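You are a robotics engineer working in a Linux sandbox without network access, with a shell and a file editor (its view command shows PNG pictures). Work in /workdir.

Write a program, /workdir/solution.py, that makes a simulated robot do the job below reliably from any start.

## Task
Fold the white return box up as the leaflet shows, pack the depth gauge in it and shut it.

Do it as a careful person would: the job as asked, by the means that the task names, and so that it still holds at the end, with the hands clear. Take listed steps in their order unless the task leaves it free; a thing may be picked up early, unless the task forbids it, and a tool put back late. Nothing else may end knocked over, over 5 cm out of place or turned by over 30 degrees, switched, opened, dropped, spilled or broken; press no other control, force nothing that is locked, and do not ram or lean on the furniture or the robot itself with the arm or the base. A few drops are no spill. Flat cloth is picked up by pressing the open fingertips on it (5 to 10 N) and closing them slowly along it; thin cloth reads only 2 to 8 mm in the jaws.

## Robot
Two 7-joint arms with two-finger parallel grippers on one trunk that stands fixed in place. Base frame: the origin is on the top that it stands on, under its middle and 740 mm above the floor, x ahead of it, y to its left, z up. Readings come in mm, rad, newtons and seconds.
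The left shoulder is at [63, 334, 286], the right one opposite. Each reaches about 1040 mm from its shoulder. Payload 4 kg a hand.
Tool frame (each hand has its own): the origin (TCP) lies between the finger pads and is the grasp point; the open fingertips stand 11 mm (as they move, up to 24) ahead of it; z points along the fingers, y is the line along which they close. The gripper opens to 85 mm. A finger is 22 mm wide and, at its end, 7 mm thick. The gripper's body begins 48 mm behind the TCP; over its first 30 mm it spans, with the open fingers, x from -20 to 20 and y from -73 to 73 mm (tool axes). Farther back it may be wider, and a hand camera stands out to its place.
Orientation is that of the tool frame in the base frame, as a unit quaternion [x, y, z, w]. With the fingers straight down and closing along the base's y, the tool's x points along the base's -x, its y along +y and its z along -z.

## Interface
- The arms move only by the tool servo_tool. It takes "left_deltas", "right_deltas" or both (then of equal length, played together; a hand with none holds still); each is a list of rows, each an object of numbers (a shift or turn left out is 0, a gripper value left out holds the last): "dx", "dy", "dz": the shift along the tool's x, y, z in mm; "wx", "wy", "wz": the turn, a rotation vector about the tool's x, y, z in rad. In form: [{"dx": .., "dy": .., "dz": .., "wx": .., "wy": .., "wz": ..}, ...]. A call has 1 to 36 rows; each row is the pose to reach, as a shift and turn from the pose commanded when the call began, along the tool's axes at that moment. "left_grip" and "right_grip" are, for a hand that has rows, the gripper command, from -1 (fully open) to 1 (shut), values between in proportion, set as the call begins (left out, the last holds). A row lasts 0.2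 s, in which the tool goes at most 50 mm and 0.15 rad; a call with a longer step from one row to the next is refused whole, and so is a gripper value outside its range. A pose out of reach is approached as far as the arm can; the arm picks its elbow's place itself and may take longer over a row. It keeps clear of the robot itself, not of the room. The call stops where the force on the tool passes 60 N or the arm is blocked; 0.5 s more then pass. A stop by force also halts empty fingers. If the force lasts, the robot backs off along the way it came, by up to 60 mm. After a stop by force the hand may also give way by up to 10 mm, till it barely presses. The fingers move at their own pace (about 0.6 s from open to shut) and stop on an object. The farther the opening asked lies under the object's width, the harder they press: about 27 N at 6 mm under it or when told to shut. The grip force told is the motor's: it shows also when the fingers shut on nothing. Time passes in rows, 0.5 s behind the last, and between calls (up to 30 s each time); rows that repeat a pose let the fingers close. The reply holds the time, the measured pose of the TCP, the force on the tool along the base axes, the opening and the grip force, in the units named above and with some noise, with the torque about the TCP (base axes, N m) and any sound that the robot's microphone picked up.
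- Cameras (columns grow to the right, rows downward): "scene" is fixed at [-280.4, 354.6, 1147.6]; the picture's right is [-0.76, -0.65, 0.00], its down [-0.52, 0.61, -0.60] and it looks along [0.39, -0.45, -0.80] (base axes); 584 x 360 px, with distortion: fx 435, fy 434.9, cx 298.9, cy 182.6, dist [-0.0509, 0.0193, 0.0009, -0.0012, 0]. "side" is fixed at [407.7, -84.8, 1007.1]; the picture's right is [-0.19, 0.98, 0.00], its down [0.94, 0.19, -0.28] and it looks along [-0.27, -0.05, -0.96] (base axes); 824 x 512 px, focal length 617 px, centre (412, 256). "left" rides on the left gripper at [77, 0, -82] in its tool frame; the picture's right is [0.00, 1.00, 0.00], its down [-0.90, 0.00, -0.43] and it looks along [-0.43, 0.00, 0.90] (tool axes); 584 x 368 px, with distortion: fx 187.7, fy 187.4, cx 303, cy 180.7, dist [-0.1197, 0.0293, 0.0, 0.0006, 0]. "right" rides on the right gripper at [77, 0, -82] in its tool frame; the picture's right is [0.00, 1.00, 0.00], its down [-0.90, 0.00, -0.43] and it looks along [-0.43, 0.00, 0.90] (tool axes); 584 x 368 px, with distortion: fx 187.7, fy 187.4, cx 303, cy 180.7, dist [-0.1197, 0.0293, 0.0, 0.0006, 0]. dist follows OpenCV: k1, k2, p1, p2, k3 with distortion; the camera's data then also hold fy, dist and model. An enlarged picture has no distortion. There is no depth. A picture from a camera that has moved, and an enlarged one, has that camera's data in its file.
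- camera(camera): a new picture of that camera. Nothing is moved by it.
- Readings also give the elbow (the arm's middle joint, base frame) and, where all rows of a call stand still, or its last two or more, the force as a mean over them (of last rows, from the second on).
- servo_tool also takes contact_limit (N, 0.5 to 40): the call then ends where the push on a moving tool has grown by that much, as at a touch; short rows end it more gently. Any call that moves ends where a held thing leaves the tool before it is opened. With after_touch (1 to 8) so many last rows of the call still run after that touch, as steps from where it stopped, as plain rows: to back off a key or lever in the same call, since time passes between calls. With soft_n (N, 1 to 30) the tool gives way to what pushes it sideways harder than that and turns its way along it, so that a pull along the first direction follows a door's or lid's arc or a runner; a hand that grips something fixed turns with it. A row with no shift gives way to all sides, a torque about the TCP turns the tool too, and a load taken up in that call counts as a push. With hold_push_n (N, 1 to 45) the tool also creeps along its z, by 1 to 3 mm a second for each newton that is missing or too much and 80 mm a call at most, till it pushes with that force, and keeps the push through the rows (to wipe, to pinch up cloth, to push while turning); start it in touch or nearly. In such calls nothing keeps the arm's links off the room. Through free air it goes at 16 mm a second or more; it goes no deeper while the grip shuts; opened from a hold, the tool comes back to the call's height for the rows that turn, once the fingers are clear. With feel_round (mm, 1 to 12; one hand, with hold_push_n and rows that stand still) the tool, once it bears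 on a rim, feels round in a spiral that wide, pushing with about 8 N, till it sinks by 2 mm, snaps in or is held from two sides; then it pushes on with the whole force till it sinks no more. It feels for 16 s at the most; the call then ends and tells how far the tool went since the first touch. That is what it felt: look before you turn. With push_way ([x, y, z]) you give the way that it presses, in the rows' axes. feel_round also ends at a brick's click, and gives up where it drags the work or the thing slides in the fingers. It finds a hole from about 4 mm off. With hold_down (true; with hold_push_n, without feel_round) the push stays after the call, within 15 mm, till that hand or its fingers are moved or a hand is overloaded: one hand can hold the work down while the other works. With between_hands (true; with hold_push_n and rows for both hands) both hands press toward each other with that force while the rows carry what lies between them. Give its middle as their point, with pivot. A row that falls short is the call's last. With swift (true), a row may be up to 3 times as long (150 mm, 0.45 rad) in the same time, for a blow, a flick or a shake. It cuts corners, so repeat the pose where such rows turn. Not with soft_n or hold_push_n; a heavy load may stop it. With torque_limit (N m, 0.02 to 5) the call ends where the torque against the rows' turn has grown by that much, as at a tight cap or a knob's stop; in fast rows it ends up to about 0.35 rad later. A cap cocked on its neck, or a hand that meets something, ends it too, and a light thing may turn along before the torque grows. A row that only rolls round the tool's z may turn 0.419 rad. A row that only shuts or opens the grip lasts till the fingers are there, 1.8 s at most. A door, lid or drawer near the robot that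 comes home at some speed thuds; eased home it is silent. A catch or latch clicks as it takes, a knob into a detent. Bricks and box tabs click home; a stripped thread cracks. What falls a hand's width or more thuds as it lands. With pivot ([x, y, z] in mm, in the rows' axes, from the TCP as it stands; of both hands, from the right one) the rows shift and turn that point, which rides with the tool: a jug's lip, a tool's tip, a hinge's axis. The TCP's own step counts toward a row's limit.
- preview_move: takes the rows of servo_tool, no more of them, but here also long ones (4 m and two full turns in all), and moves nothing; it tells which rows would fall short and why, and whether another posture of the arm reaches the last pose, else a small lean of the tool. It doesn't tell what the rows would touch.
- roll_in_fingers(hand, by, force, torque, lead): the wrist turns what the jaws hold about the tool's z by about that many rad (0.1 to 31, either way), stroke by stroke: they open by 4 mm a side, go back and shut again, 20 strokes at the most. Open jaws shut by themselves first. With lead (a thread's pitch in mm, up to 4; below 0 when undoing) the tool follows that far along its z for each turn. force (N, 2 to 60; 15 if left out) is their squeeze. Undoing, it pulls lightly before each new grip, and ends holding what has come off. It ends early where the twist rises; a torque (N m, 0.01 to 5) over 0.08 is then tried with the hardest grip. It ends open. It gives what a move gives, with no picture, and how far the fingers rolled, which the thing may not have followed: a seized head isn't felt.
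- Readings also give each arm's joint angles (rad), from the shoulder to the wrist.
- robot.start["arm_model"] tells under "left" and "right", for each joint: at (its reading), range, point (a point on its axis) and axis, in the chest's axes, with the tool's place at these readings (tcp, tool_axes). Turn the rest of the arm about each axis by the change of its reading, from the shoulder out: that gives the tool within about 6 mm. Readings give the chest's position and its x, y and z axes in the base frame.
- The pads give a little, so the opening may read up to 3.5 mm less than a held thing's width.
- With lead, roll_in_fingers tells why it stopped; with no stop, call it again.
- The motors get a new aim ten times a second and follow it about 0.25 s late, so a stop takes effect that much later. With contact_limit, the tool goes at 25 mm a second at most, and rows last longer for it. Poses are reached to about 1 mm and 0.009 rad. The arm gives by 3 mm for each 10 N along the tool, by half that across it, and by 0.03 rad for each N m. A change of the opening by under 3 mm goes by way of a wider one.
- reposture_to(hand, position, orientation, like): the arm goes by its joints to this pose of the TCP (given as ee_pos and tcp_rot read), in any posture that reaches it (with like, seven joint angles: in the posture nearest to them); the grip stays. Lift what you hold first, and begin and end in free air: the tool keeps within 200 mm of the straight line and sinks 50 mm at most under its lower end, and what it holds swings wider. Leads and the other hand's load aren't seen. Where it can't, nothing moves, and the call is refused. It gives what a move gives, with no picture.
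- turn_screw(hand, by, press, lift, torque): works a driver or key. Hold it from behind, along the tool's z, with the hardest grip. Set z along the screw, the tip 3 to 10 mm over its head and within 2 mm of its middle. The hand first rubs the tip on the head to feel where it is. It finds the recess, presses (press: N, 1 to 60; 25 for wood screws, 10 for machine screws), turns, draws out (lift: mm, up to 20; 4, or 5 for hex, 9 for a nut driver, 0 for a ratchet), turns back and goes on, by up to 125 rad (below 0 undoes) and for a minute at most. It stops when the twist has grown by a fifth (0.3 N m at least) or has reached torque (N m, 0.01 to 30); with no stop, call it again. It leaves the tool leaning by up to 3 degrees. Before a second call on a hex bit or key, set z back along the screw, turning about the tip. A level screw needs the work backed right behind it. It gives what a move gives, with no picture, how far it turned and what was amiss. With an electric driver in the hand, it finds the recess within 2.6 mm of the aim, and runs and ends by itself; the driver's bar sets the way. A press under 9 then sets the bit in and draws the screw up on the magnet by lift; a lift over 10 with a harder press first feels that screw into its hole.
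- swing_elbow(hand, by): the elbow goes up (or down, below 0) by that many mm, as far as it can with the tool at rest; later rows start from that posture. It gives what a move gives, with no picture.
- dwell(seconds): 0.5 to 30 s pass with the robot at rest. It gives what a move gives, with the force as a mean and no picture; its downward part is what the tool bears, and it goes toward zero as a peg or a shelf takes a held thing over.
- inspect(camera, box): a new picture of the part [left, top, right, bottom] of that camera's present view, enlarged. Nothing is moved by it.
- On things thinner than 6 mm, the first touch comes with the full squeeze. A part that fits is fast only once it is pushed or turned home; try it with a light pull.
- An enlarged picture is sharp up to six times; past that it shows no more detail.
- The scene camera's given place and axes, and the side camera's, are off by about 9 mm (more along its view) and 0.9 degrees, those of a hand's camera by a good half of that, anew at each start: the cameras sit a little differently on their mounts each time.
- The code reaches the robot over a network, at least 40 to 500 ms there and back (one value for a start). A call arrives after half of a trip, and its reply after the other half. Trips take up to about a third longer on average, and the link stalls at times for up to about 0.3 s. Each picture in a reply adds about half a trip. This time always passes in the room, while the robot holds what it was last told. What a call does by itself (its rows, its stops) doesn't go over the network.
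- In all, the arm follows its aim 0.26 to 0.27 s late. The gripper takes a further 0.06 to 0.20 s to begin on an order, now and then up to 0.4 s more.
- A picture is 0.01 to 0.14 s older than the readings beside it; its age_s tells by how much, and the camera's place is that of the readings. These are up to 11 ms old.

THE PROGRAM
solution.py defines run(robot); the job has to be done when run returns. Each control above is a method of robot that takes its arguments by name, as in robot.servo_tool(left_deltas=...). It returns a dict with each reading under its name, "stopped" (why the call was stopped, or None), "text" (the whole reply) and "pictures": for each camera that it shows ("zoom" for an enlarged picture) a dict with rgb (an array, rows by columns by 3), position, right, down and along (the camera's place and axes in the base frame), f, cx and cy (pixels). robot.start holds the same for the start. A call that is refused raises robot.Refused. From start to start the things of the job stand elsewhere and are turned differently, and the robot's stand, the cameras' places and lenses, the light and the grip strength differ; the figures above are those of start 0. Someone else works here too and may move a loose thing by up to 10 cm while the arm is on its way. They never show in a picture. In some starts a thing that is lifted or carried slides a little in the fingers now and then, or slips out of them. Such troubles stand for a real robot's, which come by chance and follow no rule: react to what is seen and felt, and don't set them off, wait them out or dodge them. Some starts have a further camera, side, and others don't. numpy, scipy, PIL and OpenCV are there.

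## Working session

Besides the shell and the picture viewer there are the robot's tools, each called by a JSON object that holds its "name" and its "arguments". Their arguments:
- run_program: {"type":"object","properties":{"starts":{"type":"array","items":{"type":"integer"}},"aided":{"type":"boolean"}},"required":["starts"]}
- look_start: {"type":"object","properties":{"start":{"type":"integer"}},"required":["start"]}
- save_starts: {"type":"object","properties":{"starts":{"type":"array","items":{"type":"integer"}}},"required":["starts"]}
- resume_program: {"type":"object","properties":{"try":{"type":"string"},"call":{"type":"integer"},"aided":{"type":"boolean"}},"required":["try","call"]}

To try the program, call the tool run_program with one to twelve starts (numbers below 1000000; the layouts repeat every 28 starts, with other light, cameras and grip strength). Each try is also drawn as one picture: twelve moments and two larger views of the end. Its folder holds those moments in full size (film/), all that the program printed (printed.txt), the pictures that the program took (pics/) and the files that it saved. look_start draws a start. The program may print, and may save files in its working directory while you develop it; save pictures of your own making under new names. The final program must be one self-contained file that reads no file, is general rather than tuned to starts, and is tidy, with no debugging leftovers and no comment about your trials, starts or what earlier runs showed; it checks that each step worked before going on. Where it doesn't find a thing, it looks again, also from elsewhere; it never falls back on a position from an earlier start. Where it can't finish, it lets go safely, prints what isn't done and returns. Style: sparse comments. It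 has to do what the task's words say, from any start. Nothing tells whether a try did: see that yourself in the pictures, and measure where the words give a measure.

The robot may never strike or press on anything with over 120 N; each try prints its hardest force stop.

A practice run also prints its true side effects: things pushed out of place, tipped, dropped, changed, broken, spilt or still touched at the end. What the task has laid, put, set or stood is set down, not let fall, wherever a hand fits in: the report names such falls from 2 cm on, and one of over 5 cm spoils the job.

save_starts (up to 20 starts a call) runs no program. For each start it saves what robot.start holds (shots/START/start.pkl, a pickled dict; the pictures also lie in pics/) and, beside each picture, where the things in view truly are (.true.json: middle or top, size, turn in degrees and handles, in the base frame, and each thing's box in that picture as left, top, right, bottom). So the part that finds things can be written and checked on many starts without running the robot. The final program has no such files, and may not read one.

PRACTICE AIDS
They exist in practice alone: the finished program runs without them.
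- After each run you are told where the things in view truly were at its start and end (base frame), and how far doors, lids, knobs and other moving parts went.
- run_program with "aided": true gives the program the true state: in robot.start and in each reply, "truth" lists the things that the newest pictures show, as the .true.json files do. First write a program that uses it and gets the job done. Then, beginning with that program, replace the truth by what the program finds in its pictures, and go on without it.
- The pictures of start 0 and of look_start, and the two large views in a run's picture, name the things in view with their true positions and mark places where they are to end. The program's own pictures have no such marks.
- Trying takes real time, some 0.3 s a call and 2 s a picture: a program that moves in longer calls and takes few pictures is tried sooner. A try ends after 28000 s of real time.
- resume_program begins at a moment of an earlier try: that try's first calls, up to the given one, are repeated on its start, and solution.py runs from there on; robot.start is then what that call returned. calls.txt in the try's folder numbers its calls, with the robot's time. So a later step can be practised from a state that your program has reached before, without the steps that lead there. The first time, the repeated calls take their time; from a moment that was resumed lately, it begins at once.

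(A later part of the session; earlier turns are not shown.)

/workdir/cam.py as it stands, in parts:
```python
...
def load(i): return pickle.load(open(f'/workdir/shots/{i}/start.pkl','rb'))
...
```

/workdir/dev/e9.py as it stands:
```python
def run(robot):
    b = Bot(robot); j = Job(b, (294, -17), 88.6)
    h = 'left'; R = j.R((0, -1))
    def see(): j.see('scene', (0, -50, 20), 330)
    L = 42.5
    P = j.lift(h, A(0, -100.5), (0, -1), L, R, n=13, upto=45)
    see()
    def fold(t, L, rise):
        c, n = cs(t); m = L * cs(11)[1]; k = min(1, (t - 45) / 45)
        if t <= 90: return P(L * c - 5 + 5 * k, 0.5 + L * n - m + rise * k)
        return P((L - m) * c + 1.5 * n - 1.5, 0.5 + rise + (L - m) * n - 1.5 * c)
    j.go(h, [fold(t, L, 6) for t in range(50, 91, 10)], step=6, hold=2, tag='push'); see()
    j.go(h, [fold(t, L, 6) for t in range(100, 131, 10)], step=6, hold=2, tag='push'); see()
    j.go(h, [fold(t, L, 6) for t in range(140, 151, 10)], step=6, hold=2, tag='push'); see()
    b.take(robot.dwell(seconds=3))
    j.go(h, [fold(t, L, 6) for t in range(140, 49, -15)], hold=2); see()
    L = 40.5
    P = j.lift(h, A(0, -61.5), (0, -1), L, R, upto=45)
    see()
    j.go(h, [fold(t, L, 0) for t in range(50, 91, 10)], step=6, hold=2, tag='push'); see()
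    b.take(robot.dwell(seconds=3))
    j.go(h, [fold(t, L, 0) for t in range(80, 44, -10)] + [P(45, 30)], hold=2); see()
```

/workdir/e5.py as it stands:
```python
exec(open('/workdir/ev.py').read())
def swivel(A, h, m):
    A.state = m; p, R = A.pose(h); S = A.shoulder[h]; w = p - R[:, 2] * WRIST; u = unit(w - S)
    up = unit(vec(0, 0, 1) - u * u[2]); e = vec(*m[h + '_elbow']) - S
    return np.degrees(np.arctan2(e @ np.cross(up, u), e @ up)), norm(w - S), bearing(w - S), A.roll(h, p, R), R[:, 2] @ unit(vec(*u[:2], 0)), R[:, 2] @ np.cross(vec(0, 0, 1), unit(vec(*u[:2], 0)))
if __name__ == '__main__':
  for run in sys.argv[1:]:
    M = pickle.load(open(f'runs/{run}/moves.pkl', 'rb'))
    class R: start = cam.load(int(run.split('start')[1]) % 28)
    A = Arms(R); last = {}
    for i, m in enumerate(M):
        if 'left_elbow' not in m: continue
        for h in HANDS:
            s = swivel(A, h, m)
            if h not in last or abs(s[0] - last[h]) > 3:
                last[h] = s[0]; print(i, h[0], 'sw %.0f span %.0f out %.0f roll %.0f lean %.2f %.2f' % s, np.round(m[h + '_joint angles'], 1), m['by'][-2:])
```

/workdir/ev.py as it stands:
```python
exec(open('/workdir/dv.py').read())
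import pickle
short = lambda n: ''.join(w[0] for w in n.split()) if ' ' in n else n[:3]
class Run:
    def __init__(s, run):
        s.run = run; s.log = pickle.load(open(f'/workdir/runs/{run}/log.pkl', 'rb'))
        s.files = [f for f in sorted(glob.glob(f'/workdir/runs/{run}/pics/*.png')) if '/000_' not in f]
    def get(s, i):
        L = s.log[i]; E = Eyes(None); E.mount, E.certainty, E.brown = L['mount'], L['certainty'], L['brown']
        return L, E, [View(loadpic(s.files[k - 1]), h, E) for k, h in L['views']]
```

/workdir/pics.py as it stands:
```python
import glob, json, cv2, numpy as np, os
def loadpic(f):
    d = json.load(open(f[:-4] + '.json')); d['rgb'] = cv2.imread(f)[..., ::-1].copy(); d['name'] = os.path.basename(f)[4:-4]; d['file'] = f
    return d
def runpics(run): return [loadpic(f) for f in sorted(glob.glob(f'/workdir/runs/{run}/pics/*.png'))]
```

```bash
cd /workdir; cat > /tmp/ff.py <<'E'
import pickle,sys
M=pickle.load(open(f'runs/{sys.argv[1]}/moves.pkl','rb'))
h=sys.argv[4]
for i in range(int(sys.argv[2])-1,int(sys.argv[3])):
    m=M[i]
    if h+'_opening' in m: print(i+1,m['time'],m[h+'_opening'],m[h+'_finger_force'],m[h+'_contact_force'],m[h+'_moment'])
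E
python3 /tmp/ff.py 060_start24 245 254 right; python3 /tmp/ff.py 060_start24 268 279 right;  python3 /tmp/ff.py 060_start24 294 303 right; python3 mb.py 060_start2 40 42 | cut -c1-150 | tail -14;  python3 mb.py 060_start20 27 29 | cut -c1-150 | tail -16
```

```text
245 554.8 85.1 0.0 [-0.5, -0.9, 0.4] [-0.01, -0.02, 0.0]
246 557.4 85.1 0.9 [2.2, -1.9, -1.1] [-0.04, -0.04, 0.0]
247 558.4 68.9 1.8 [2.0, -2.5, -0.6] [-0.08, 0.0, -0.01]
248 559.4 51.6 1.1 [1.4, -2.0, 0.5] [-0.09, -0.04, 0.0]
249 560.5 32.9 1.2 [1.2, -3.3, 1.5] [-0.05, 0.02, 0.01]
250 564.3 42.9 19.1 [-0.8, -1.1, 5.5] [-0.09, 0.1, -0.05]
251 566.7 44.6 22.5 [-4.9, -4.1, 18.9] [-0.28, -0.03, 0.06]
252 568.7 44.6 21.9 [-5.2, 2.6, 15.7] [-0.12, 0.09, -0.03]
253 570.1 60.3 1.0 [0.9, -0.7, 1.1] [0.03, 0.0, 0.02]
254 573.1 60.1 0.2 [0.7, 0.1, -0.1] [0.02, -0.03, -0.02]
268 598.2 85.3 0.0 [0.2, -0.8, 1.0] [0.02, 0.03, 0.03]
269 600.8 85.3 0.4 [1.1, -2.4, -0.4] [-0.06, -0.01, 0.02]
270 601.8 69.2 2.2 [1.0, -2.0, -0.8] [-0.01, 0.01, 0.01]
271 602.8 51.6 1.3 [1.1, -1.5, 0.7] [-0.07, -0.04, 0.02]
272 603.8 32.5 1.6 [0.3, -2.4, 0.9] [-0.05, -0.05, 0.0]
273 607.6 33.8 1.0 [-0.7, -1.9, 6.2] [0.04, 0.03, 0.01]
274 609.0 35.2 1.6 [-0.1, 1.4, 1.9] [0.08, 0.03, 0.03]
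275 610.4 32.5 2.8 [-0.9, 1.2, 0.6] [0.13, 0.05, -0.01]
276 611.8 32.5 3.1 [-0.6, 0.7, 0.0] [0.07, 0.04, 0.05]
277 615.0 32.0 1.8 [1.3, 0.1, 5.3] [0.08, 0.06, 0.0]
278 617.7 20.9 19.6 [-0.7, 1.8, 2.6] [0.65, 0.24, 0.05]
279 619.1 60.0 1.0 [1.1, -1.5, -0.3] [0.01, 0.02, -0.02]
294 647.2 85.1 0.1 [1.0, -0.6, 0.2] [-0.02, -0.01, -0.01]
295 649.9 85.1 0.6 [2.5, -1.8, -1.0] [-0.02, -0.09, 0.02]
296 650.9 68.7 1.1 [2.3, -1.8, -1.7] [-0.04, -0.06, 0.02]
297 651.9 51.1 1.3 [1.6, -2.1, 1.1] [-0.12, -0.04, 0.02]
298 652.9 34.6 0.4 [1.6, -2.0, 0.6] [-0.02, -0.02, 0.01]
299 657.2 34.2 0.3 [-0.4, -0.7, 4.1] [0.01, 0.03, -0.01]
300 658.8 31.1 2.1 [0.1, -0.7, 0.5] [0.04, 0.05, -0.03]
301 661.4 31.1 1.6 [0.2, 0.5, 0.5] [0.03, 0.01, 0.0]
302 663.4 12.2 23.3 [-0.6, -3.2, 1.3] [0.68, -0.01, -0.09]
303 664.8 60.3 0.1 [0.5, -0.3, 0.3] [-0.01, 0.01, -0.01]
292 lower l 2,-63,47 o85 F -0,-0,-0 | r 1,41,7 o0 F -4,1,27  
293 act l 3,-32,60 o85 F -0,-4,0 | r 1,41,7 o0 F -4,1,27  
294 act l 2,-39,55 o69 F 1,-3,1 | r 1,41,7 o0 F -5,1,27  
295 act l 3,-46,50 o51 F 1,-3,1 | r 1,41,7 o0 F -5,1,26  
296 act l 3,-55,46 o46 F -0,-4,1 | r 1,41,7 o0 F -5,1,27  
297 act l 3,-50,32 o44 F 2,1,7 | r 1,41,7 o0 F -4,1,27  
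298 act l 2,-53,8 o31 F 1,-1,1 | r 2,41,7 o0 F -4,1,27  
299 act l 3,-59,11 o12 F 1,-0,4 | r 2,41,8 o0 F -4,1,27  
300 act l 2,-47,12 o60 F -0,1,0 | r 2,41,7 o0 F -4,1,27  click, click
301 act l 2,-73,85 o60 F -0,0,-0 | r 2,41,7 o0 F -3,1,26  
302 rise l 4,-74,288 o60 F -0,0,1 | r -3,44,194 o0 F -0,0,0  
0,0 0 {'inn': 4, 'top': 66, 'fro': 42, 'rw': 0, 'bac': 0, 'lid': 0, 'fla': 0, 'lw': 0}
1,0 0 {'inn': 4, 'top': 66, 'fro': 42, 'rw': 0, 'bac': 0, 'lid': 0, 'fla': 0, 'lw': 0}
-0,1 0 {'inn': 97, 'top': 82, 'fro': 89, 'rw': 0, 'bac': 0, 'lid': 0, 'fla': 0, 'lw': 0}
230 lower l 1,-64,47 o85 F 0,0,-0 | r 0,40,8 o0 F 2,4,26  
231 act l -0,-31,61 o85 F 1,-3,-2 | r 0,40,8 o0 F 2,3,26  
232 act l -1,-38,57 o69 F 1,-2,-1 | r 0,40,8 o0 F 2,4,25  
233 act l -1,-45,52 o51 F 1,-3,2 | r 0,40,8 o0 F 2,4,25  
234 act l -0,-51,47 o35 F -0,-2,3 | r 0,40,8 o0 F 2,4,26  
235 act l 0,-49,31 o34 F 0,-0,5 | r 0,40,8 o0 F 2,3,25  
236 act l -1,-51,26 o32 F -1,1,4 | r -0,40,9 o0 F 1,1,2 row 5 (left hand): the held thing left the tool;  
237 act l -1,-52,24 o32 F -0,1,1 | r -0,40,9 o0 F 1,0,3 row 3 (left hand): the held thing left the tool;  
238 act l -1,-53,10 o32 F -0,0,5 | r 0,40,8 o0 F -1,4,29  
239 act l -1,-62,12 o12 F 0,-2,5 | r 0,40,8 o0 F -1,3,29  
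240 act l -0,-46,12 o60 F 0,0,-0 | r 0,40,8 o0 F -1,3,30  click, click
241 act l 0,-71,85 o60 F 0,1,0 | r 0,40,8 o0 F -0,4,30  
242 rise l 1,-72,287 o60 F 0,0,1 | r 2,44,193 o0 F -0,0,0  
0,0 0 {'fla': 0, 'lw': 0, 'lid': 0, 'top': 61, 'fro': 46, 'inn': 8, 'bac': 0, 'rw': 0}
0,0 0 {'fla': 0, 'lw': 0, 'lid': 0, 'top': 61, 'fro': 46, 'inn': 8, 'bac': 0, 'rw': 0}
1,0 0 {'fla': 0, 'lw': 0, 'lid': 0, 'top': 83, 'fro': 89, 'inn': 96, 'bac': 0, 'rw': 0}
```

```bash
cd /workdir; grep -n "13 WINGS" -A5 runs/060_start2/printed.txt | cut -c1-170 | head -40; grep -n "13 WINGS" -A6 runs/060_start20/printed.txt | cut -c1-170 | head -60; cat ev.py; cat dv.py
```

```text
72:13 WINGS t1079 464,141,31 l1 r30
73-  L62   rfe 107/90 
74-  L63n  [0.8 1.6 0.6] rfe 107/90 
75-   stop row 4 (left hand): the held thing left the tool 2,2,1 -1,0,0 do act
76-  L64  [-12.5  40.9   0.4] rfe 107/90 rw 67/62 bac 111/49 lid 67/23 lw 65/60 
77:13 WINGS t1138 476,140,19 l1 r30
78-  L65 FAILED [-12.5  40.9   0.4] rfe 107/90 bac 111/49 lid 67/23 
79-  L66  [175.8  23.1 116.1] rfe 107/90 bac 111/49 lid 67/23 
80-wings: the box has been moved
81-  L67  [162.7  36.  116.1] rfe 107/90 bac 110/49 lid 67/23 
82-  L68 FAILED [162.7  36.  116.1] rfe 107/90 bac 110/49 lid 67/23 
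53:13 WINGS t1086 361,180,181 l0 r30
54-  L58   rbe 70/84 
55-  L59n   rbe 70/84 
56-  L60   lw 80/85 lid 53/52 rbe 70/89 bac 89/89 rw 69/85 
57:13 WINGS t1141 366,189,-174 l0 r30
58-  L61   rbe 70/89 rw 68/85 
59-  L62n FAILED [-8.1 -1.2  0.5] lw 80/63 lid 53/34 rbe 70/85 bac 89/49 
60-  L63  [0.2 1.5 0.1] lw 84/63 lid 48/33 rbe 70/85 bac 33/46 rw 35/60 
61:13 WINGS t1201 377,192,-173 l0 r30
62-  L64  [0.1 1.8 0.1] lw 83/63 rbe 70/85 rw 36/60 
63-  L65n   lw 83/63 rbe 70/85 rw 40/60 
64-wings: a wing stands on the wall
65-  L66   lw 67/63 lid 31/32 rbe 70/84 bac 46/71 rw 59/60 
66:13 WINGS t1250 400,192,-136 r3 r29
67-  L67  [-1.5 -0.1  0.6] rbe 70/84 
68-  L69   lw 83/86 lid 58/59 bac 85/84 rw 84/86 
69-14 FLAP AND LID t1324 389,194,-142 r5 r12
70-  L71n   lid 5/66 
71-  L72n   fla 95/91 lid 5/76 
72-  L73   fla 60/92 lid 76/76 bac 89/89 
exec(open('/workdir/dv.py').read())
import pickle
short = lambda n: ''.join(w[0] for w in n.split()) if ' ' in n else n[:3]
class Run:
    def __init__(s, run):
        s.run = run; s.log = pickle.load(open(f'/workdir/runs/{run}/log.pkl', 'rb'))
        s.files = [f for f in sorted(glob.glob(f'/workdir/runs/{run}/pics/*.png')) if '/000_' not in f]
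    def get(s, i):
        L = s.log[i]; E = Eyes(None); E.mount, E.certainty, E.brown = L['mount'], L['certainty'], L['brown']
        return L, E, [View(loadpic(s.files[k - 1]), h, E) for k, h in L['views']]
import sys, time; sys.path.insert(0,'/workdir')
from pics import *; import cam
for f in sorted(glob.glob('/workdir/src/[a-f]_*.py')): exec(compile(open(f).read(), f, 'exec'))
np.set_printoptions(precision=2, suppress=True, linewidth=200)
def overlay(E, v, place, folds, k=2):
    im = cv2.resize(v.picture['rgb'], None, fx=k, fy=k, interpolation=cv2.INTER_CUBIC)
    pick, uv, n, s, good = E.match_rim(v, E.card.frames(place, folds), 2)
    for p, g, d in zip(uv, good, s): cv2.circle(im, tuple((p * k * 4 - 2).round().astype(int)), 4, (0, 255, 0) if g and abs(d) < 1 else (255, 200, 0) if g else (255, 0, 0), -1, cv2.LINE_AA, 2)
    return im
def views_of(run, E, skip0=True): return [View(p, p['name'], E) for p in runpics(run) if p['name'] in HANDS and not (skip0 and '/000_' in p['file'])]
```

```bash
cd /workdir; python3 mb.py 060_start2 63 64 | cut -c1-170; echo; python3 mb.py 060_start20 59 60 | cut -c1-170; echo;  python3 mb.py 060_start20 65 73 | cut -c1-170
```

```text
447 lower l 40,172,134 o85 F -0,1,0 | r -81,21,42 o0 F -2,-1,12  
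448 lower l 40,172,103 o85 F 0,0,-0 | r -81,21,42 o0 F -2,-1,11  
449 act l 40,74,130 o85 F 1,0,-0 | r -81,21,41 o0 F -1,-1,11  
450 act l 58,47,115 o85 F -0,1,1 | r -82,21,40 o0 F -2,-0,9  
451 act l 58,47,115 o85 F 1,2,1 | r -83,20,38 o0 F -3,-2,7  
452 act l 66,25,105 o85 F -0,1,-0 | r -82,20,38 o0 F -1,-1,5  
453 act l 44,26,106 o86 F 8,2,2 | r -84,20,37 o0 F -5,-2,6  
454 act l 43,9,94 o87 F 7,1,5 | r -88,20,31 o0 F -7,-2,-0  
455 act l 43,1,81 o86 F 5,3,10 | r -87,20,30 o0 F -5,-1,-0  
456 act l 49,0,81 o85 F 2,1,1 | r -85,20,33 o0 F -1,1,0 row 4 (left hand): the held thing left the tool;  
457 act l 45,7,82 o86 F -0,1,5 | r -83,20,34 o0 F 0,0,-0  
458 act l 47,7,81 o86 F 1,1,2 | r -121,21,60 o0 F 0,0,-0  
459 act l 45,20,97 o85 F 1,1,-1 | r -121,21,59 o0 F 0,-0,-0  
460 rise l 46,20,230 o85 F -0,0,0 | r -121,22,191 o0 F -0,-0,0  
0,0 0 {'inn': 96, 'top': 83, 'fro': 89, 'rw': 62, 'bac': 46, 'lid': 14, 'fla': 70, 'lw': 60}
-1,-48 -12 {'inn': 96, 'top': 83, 'fro': 89, 'rw': 62, 'bac': 49, 'lid': 23, 'fla': 70, 'lw': 60}

450 lower l -43,180,130 o86 F 0,0,0 | r 84,21,39 o0 F 1,0,10  
451 lower l -43,178,99 o86 F 0,0,0 | r 84,21,39 o0 F 1,-1,10  
452 act l -39,72,130 o86 F -1,0,-0 | r 84,21,39 o0 F 2,-1,9  
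453 act l -57,46,115 o86 F -0,0,1 | r 85,21,38 o0 F 2,-0,9  
454 act l -57,47,115 o86 F -1,1,1 | r 85,21,38 o0 F 3,-0,9  
455 act l -65,24,103 o86 F 1,0,1 | r 83,21,38 o0 F 0,-1,7  
456 act l -40,24,105 o86 F -4,-0,1 | r 85,21,38 o0 F 2,-1,8  
457 act l -40,10,93 o86 F -3,1,3 | r 84,21,38 o0 F 2,-1,8  
458 act l -38,0,77 o86 F -3,0,3 | r 84,21,38 o0 F 2,-1,8  
459 act l -44,4,81 o85 F -0,1,0 | r 84,21,38 o0 F 1,-1,8  
460 act l -45,4,81 o85 F 0,-0,1 | r 123,22,60 o0 F -0,-0,-0  
461 act l -44,18,98 o85 F 0,0,0 | r 123,22,60 o0 F -1,-1,-0  
462 rise l -44,19,231 o85 F 0,-0,0 | r 124,23,191 o0 F -0,1,1  
0,0 0 {'fla': 69, 'lw': 63, 'lid': 16, 'top': 88, 'fro': 89, 'inn': 91, 'bac': 43, 'rw': 59}
-5,-8 6 {'fla': 69, 'lw': 85, 'lid': 52, 'top': 88, 'fro': 89, 'inn': 91, 'bac': 89, 'rw': 85}

498 lower l -42,146,148 o85 F -1,0,-0 | r 83,21,40 o0 F 1,-0,11  
499 lower l -41,145,117 o85 F 0,0,-0 | r 83,21,40 o0 F 2,-1,11  
500 act l -41,72,131 o85 F -0,-0,1 | r 83,21,40 o0 F 2,-0,11  
501 act l -59,47,115 o85 F -0,0,-0 | r 83,21,40 o0 F 2,0,10  
502 act l -60,48,115 o85 F -1,2,1 | r 84,20,39 o0 F 3,-1,9  
503 act l -64,24,105 o85 F 1,3,4 | r 83,19,38 o0 F 1,-3,7  
504 act l -43,24,107 o86 F -7,2,3 | r 85,19,38 o0 F 4,-1,7  
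505 act l -42,8,92 o86 F -5,1,4 | r 87,18,37 o0 F 6,-3,6  
506 act l -43,7,90 o87 F -5,12,26 | r 87,18,37 o0 F 6,-4,5  
507 rise l -38,-0,234 o85 F 0,0,1 | r 82,22,192 o0 F -0,0,1  
510 travel l -102,-31,196 o0 F 0,-0,0 | r 82,22,192 o0 F -0,0,0  
511 travel l -102,-31,196 o0 F 1,0,-1 | r -15,85,206 o85 F -1,1,-1  
512 travel l -102,-31,196 o0 F 0,0,-0 | r -94,161,205 o85 F -0,0,-0  
515 lower l -102,-30,79 o0 F 0,-1,-0 | r -94,161,205 o85 F 0,-0,-0  
516 lower l -101,-29,50 o0 F 0,-0,-0 | r -94,161,205 o85 F 0,0,0  
517 press l -104,-31,39 o0 F -1,-1,12 | r -94,162,205 o85 F -0,0,-0  
518 press l -104,-31,39 o0 F -2,-1,11 | r -94,161,205 o85 F -0,-0,0  
521 lower l -104,-31,39 o0 F -1,-2,11 | r -82,142,147 o85 F 0,-0,-0  
522 lower l -104,-31,39 o0 F -1,-1,11 | r -80,143,117 o85 F 0,-0,-0  
523 act l -104,-31,39 o0 F -1,1,12 | r -36,85,131 o85 F -0,1,-1  
524 act l -105,-31,38 o0 F -2,-1,10 | r -6,76,116 o85 F -0,0,-0  
525 act l -105,-31,39 o0 F -1,-2,12 | r -7,77,117 o85 F -1,2,1  
526 act l -103,-31,38 o0 F 1,-3,12 | r 12,63,106 o85 F -2,1,2  
527 act l -105,-32,38 o0 F -2,-3,11 | r -4,45,105 o86 F 2,2,1  
528 act l -104,-31,38 o0 F -0,-3,12 | r 4,34,91 o85 F 3,2,2  
529 act l -104,-31,38 o0 F -1,-2,12 | r 8,25,78 o85 F 3,1,3  
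530 act l -104,-31,38 o0 F -1,-3,11 | r 10,34,82 o85 F -0,0,2  
531 act l -133,-54,60 o0 F -1,1,1 | r 10,34,82 o85 F -1,1,-0  
532 act l -133,-54,60 o0 F 0,0,0 | r 1,45,100 o85 F 1,-0,-0  
533 rise l -134,-55,191 o0 F 0,0,1 | r 2,45,231 o85 F 0,-0,1  
536 travel l 27,-64,194 o0 F 0,0,-0 | r -19,8,194 o0 F 0,0,-0  
539 lower l 27,-64,194 o0 F 0,1,-0 | r -20,13,119 o0 F -0,-1,0  
540 lower l 27,-64,194 o0 F 0,0,-0 | r -21,13,89 o0 F 0,-0,0  
541 tuck l 27,-64,194 o0 F 0,0,-0 | r -14,-0,72 o0 F -0,-0,3  
542 lower l 26,-64,106 o0 F -0,-0,0 | r -15,0,72 o0 F -0,-1,2  
543 lower l 26,-64,78 o0 F -0,-0,-0 | r -15,1,72 o0 F -0,0,1  
546 tuck l 16,-46,63 o0 F 0,-2,1 | r -15,1,72 o0 F 0,2,0  
547 tuck l 17,-49,50 o0 F 2,-2,-0 | r -13,-3,64 o0 F -1,2,6  
548 tuck l 41,-87,72 o0 F 0,0,-0 | r -13,-4,63 o0 F -0,0,4  
551 act l 41,-87,72 o0 F 0,-0,-0 | r -13,-7,62 o0 F 3,9,30  
552 act l 41,-87,72 o0 F 0,0,0 | r -13,-7,62 o0 F -2,-0,6  
553 rise l 40,-86,209 o0 F 0,0,1 | r -12,-6,194 o0 F 0,0,1  
0,0 0 {'fla': 69, 'lw': 63, 'lid': 33, 'top': 88, 'fro': 89, 'inn': 91, 'bac': 46, 'rw': 60}
-24,3 37 {'fla': 69, 'lw': 63, 'lid': 32, 'top': 88, 'fro': 89, 'inn': 91, 'bac': 71, 'rw': 60}
-24,3 37 {'fla': 69, 'lw': 63, 'lid': 32, 'top': 88, 'fro': 89, 'inn': 91, 'bac': 45, 'rw': 60}
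-24,3 37 {'fla': 69, 'lw': 63, 'lid': 32, 'top': 88, 'fro': 89, 'inn': 91, 'bac': 45, 'rw': 60}
-12,-2 31 {'fla': 69, 'lw': 86, 'lid': 59, 'top': 88, 'fro': 89, 'inn': 91, 'bac': 84, 'rw': 86}
-12,-2 31 {'fla': 69, 'lw': 86, 'lid': 59, 'top': 88, 'fro': 89, 'inn': 91, 'bac': 84, 'rw': 86}
-12,-2 31 {'fla': 69, 'lw': 86, 'lid': 66, 'top': 88, 'fro': 89, 'inn': 91, 'bac': 88, 'rw': 86}
-13,-0 31 {'fla': 91, 'lw': 86, 'lid': 76, 'top': 88, 'fro': 89, 'inn': 91, 'bac': 88, 'rw': 86}
-13,-4 31 {'fla': 92, 'lw': 86, 'lid': 76, 'top': 91, 'fro': 89, 'inn': 88, 'bac': 89, 'rw': 86}
```

```bash
cd /workdir; ls runs/060_start0 runs/060_start0/film; cut -c1-220 runs/060_start0/printed.txt | head -30; cut -c1-200 runs/060_start27/printed.txt | head -20;  cat e9.py | head -30
```

```text
runs/060_start0:
calls.txt
film
film.png
log.pkl
moves.pkl
pics
printed.txt
solution.py
state_00.pkl

runs/060_start0/film:
00_0s.png
01_18s.png
02_27s.png
03_48s.png
04_55s.png
05_69s.png
06_74s.png
07_87s.png
08_95s.png
09_112s.png
10_120s.png
11_129s.png
  gauge 168,64,216 -> -100,150,90
   REACH ['left hand out of reach, approached as far as the arm can: row 22 (row 22: the arm would meet the other arm; short by 13.0 mm and 0.052 rad)']
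left side: a pose was out of reach
   REACH ['left hand out of reach, approached as far as the arm can: row 2 (row 2: the arm would meet the other arm; short by 9.0 mm and 0.035 rad)']
left side: a pose was out of reach
   REACH ['left hand out of reach, approached as far as the arm can: row 2 (row 2: the arm would meet the other arm; short by 9.0 mm and 0.035 rad)']
left side: a pose was out of reach
   REACH ['left hand out of reach, approached as far as the arm can: row 2 (row 2: the arm would meet the other arm; short by 10.0 mm and 0.035 rad)']
left side: a pose was out of reach
   REACH ['left hand out of reach, approached as far as the arm can: row 2 (row 2: the arm would meet the other arm; short by 10.0 mm and 0.035 rad)']
left side: a pose was out of reach
   REACH ['left hand out of reach, approached as far as the arm can: row 2 (row 2: the arm would meet the other arm; short by 9.0 mm and 0.035 rad)']
left side: a pose was out of reach
Stopped: left side did not work. Not done: left side, right side, right ears, left ears, crease of the top, front wall, inner wall, crease of the left wing, crease of the right wing, crease of the flap, lid off the table
real 267 cpu 50
  L1 FAILED [37.1 -0.1 84. ] 
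  > 244,-119,86
  L4 FAILED [34.  11.1 79.9] 
  > 247,-130,90
  L7 FAILED [32.1 13.1 78.9] 
  > 248,-132,91
   stop row 3 (left hand): the held thing left the tool 1,-3,4 0,-0,0 slide rise
  L10 FAILED [31.3 15.3 76.9] 
  > 250,-134,92
  L13 FAILED [31.  16.1 76.9] 
  > 250,-135,93
  L16 FAILED [30.  17.3 75.9] 
  > 250,-135,94
  L19 FAILED [30.  17.2 75.9] 
  > 251,-136,94
  L22 FAILED [28.9 18.3 74.9] 
  > 251,-136,95
  L25 FAILED [29.2 18.3 74.9] 
  > 252,-137,95
  L28 FAILED [29.  18.2 73.9] 
exec(open('/workdir/e5.py').read().split("if __name__")[0])
D = []
for f in sorted(glob.glob('runs/06*/moves.pkl')):
    M = pickle.load(open(f, 'rb')); n = int(f.split('start')[1].split('/')[0])
    class R: start = cam.load(n % 28)
    A = Arms(R); last = {}
    for i, m in enumerate(M[4:]):
        if 'left_elbow' not in m: continue
        for k, h in enumerate(HANDS):
            p = vec(*m[h + '_ee_pos'])
            if h in last and norm(p - last[h]) < 60: continue
            last[h] = p; D.append((n, i, 1 - 2 * k, *swivel(A, h, m), *m[h + '_joint angles']))
D = np.array(D); np.save('/tmp/D.npy', D)
n, i, side, sw, span, out, roll, lo, lt = D.T[:9]
print(len(D), 'raw sd', sw.std(), 'model sd', (sw + .17 * roll).std())
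for name, X in dict(a=[roll, side], b=[roll, side, out, lt, lo * side], c=[roll, side, out, lt, lo * side, roll * (span - 550) / 100, out * (span - 550) / 100, side * (span - 550) / 100, roll ** 3 / 1e4]).items():
    X = np.array(X).T; c = np.linalg.lstsq(X, sw, rcond=None)[0]; r = sw - X @ c; print(name, c.round(3), 'sd', r.std().round(1), np.percentile(abs(r), [90, 99]).round())
import matplotlib; matplotlib.use('Agg'); import matplotlib.pyplot as P
f, a = P.subplots(2, 3, figsize=(14, 8))
for k, s in enumerate((1, -1)):
    m = side == s
    a[k, 0].scatter(roll[m], sw[m], c=span[m], s=8); a[k, 1].scatter(out[m], sw[m], c=roll[m], s=8); a[k, 2].scatter(i[m], sw[m], c=n[m], s=8, cmap='tab10')
P.savefig('/tmp/o.png', dpi=80)
```

View /workdir/runs/060_start0/film/11_129s.png

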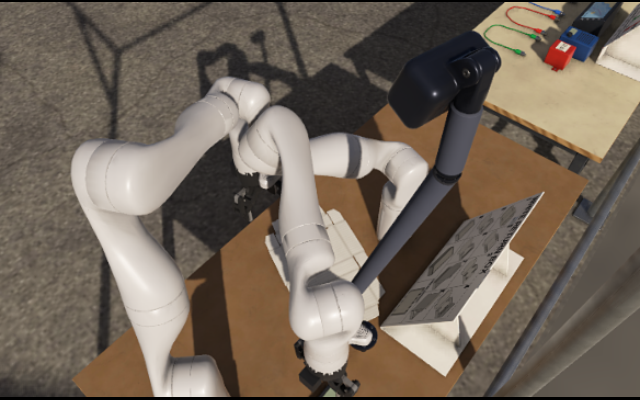

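```bash
cd /workdir; cat e5.py | head -30; grep -v "^  L" runs/060_start16/printed.txt | cut -c1-260 | head -20; grep -v "^  L" runs/060_start27/printed.txt | cut -c1-260 | grep -v "^  >" | head -12
```

```text
exec(open('/workdir/ev.py').read())
def swivel(A, h, m):
    A.state = m; p, R = A.pose(h); S = A.shoulder[h]; w = p - R[:, 2] * WRIST; u = unit(w - S)
    up = unit(vec(0, 0, 1) - u * u[2]); e = vec(*m[h + '_elbow']) - S
    return np.degrees(np.arctan2(e @ np.cross(up, u), e @ up)), norm(w - S), bearing(w - S), A.roll(h, p, R), R[:, 2] @ unit(vec(*u[:2], 0)), R[:, 2] @ np.cross(vec(0, 0, 1), unit(vec(*u[:2], 0)))
if __name__ == '__main__':
  for run in sys.argv[1:]:
    M = pickle.load(open(f'runs/{run}/moves.pkl', 'rb'))
    class R: start = cam.load(int(run.split('start')[1]) % 28)
    A = Arms(R); last = {}
    for i, m in enumerate(M):
        if 'left_elbow' not in m: continue
        for h in HANDS:
            s = swivel(A, h, m)
            if h not in last or abs(s[0] - last[h]) > 3:
                last[h] = s[0]; print(i, h[0], 'sw %.0f span %.0f out %.0f roll %.0f lean %.2f %.2f' % s, np.round(m[h + '_joint angles'], 1), m['by'][-2:])
  > 334,421,-58
0 LEFT SIDE t90 335,421,-58 l2 r23
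   stop row 3 (left hand): the held thing left the tool -0,0,0 -0,-0,-0 slide rise
  > 335,419,-56
  > 331,416,-52
  > 330,416,-52
  > 330,416,-51
  > 330,416,-51
   stop row 3 (left hand): the held thing left the tool -0,0,-0 -1,1,-0 slide rise
  > 330,416,-51
  > 330,416,-51
  > 329,414,-49
  > 329,414,-48
  > 327,414,-46
  > 327,414,-46
  > 327,414,-45
  > 326,413,-45
  > 325,414,-45
  > 324,412,-44
  > 324,412,-43
   stop row 3 (left hand): the held thing left the tool 1,-3,4 0,-0,0 slide rise
left side: the box could not be brought to a good place
   stop row 3 (left hand): the held thing left the tool 2,-2,4 -0,0,1 slide rise
   stop row 3 (left hand): the held thing left the tool 0,0,1 -1,0,1 slide rise
   stop row 3 (left hand): the held thing left the tool 2,-1,3 1,0,0 slide rise
0 LEFT SIDE t747 260,-138,104 r3 r0
1 RIGHT SIDE t794 260,-137,104 l1 r4
   REACH ['left hand out of reach, approached as far as the arm can: row 1 (row 1: joint 4 at its end (1 is at the shoulder); short by 13.0 mm and 0.0 rad)']
right ears: a pose was out of reach
   REACH ['left hand out of reach, approached as far as the arm can: row 1 (row 1: joint 4 at its end (1 is at the shoulder); short by 6.0 mm and 0.0 rad)']
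right ears: a pose was out of reach
   REACH ['left hand out of reach, approached as far as the arm can: row 2 (row 2: joint 4 at its end (1 is at the shoulder); short by 15.0 mm and 0.0 rad)']
```

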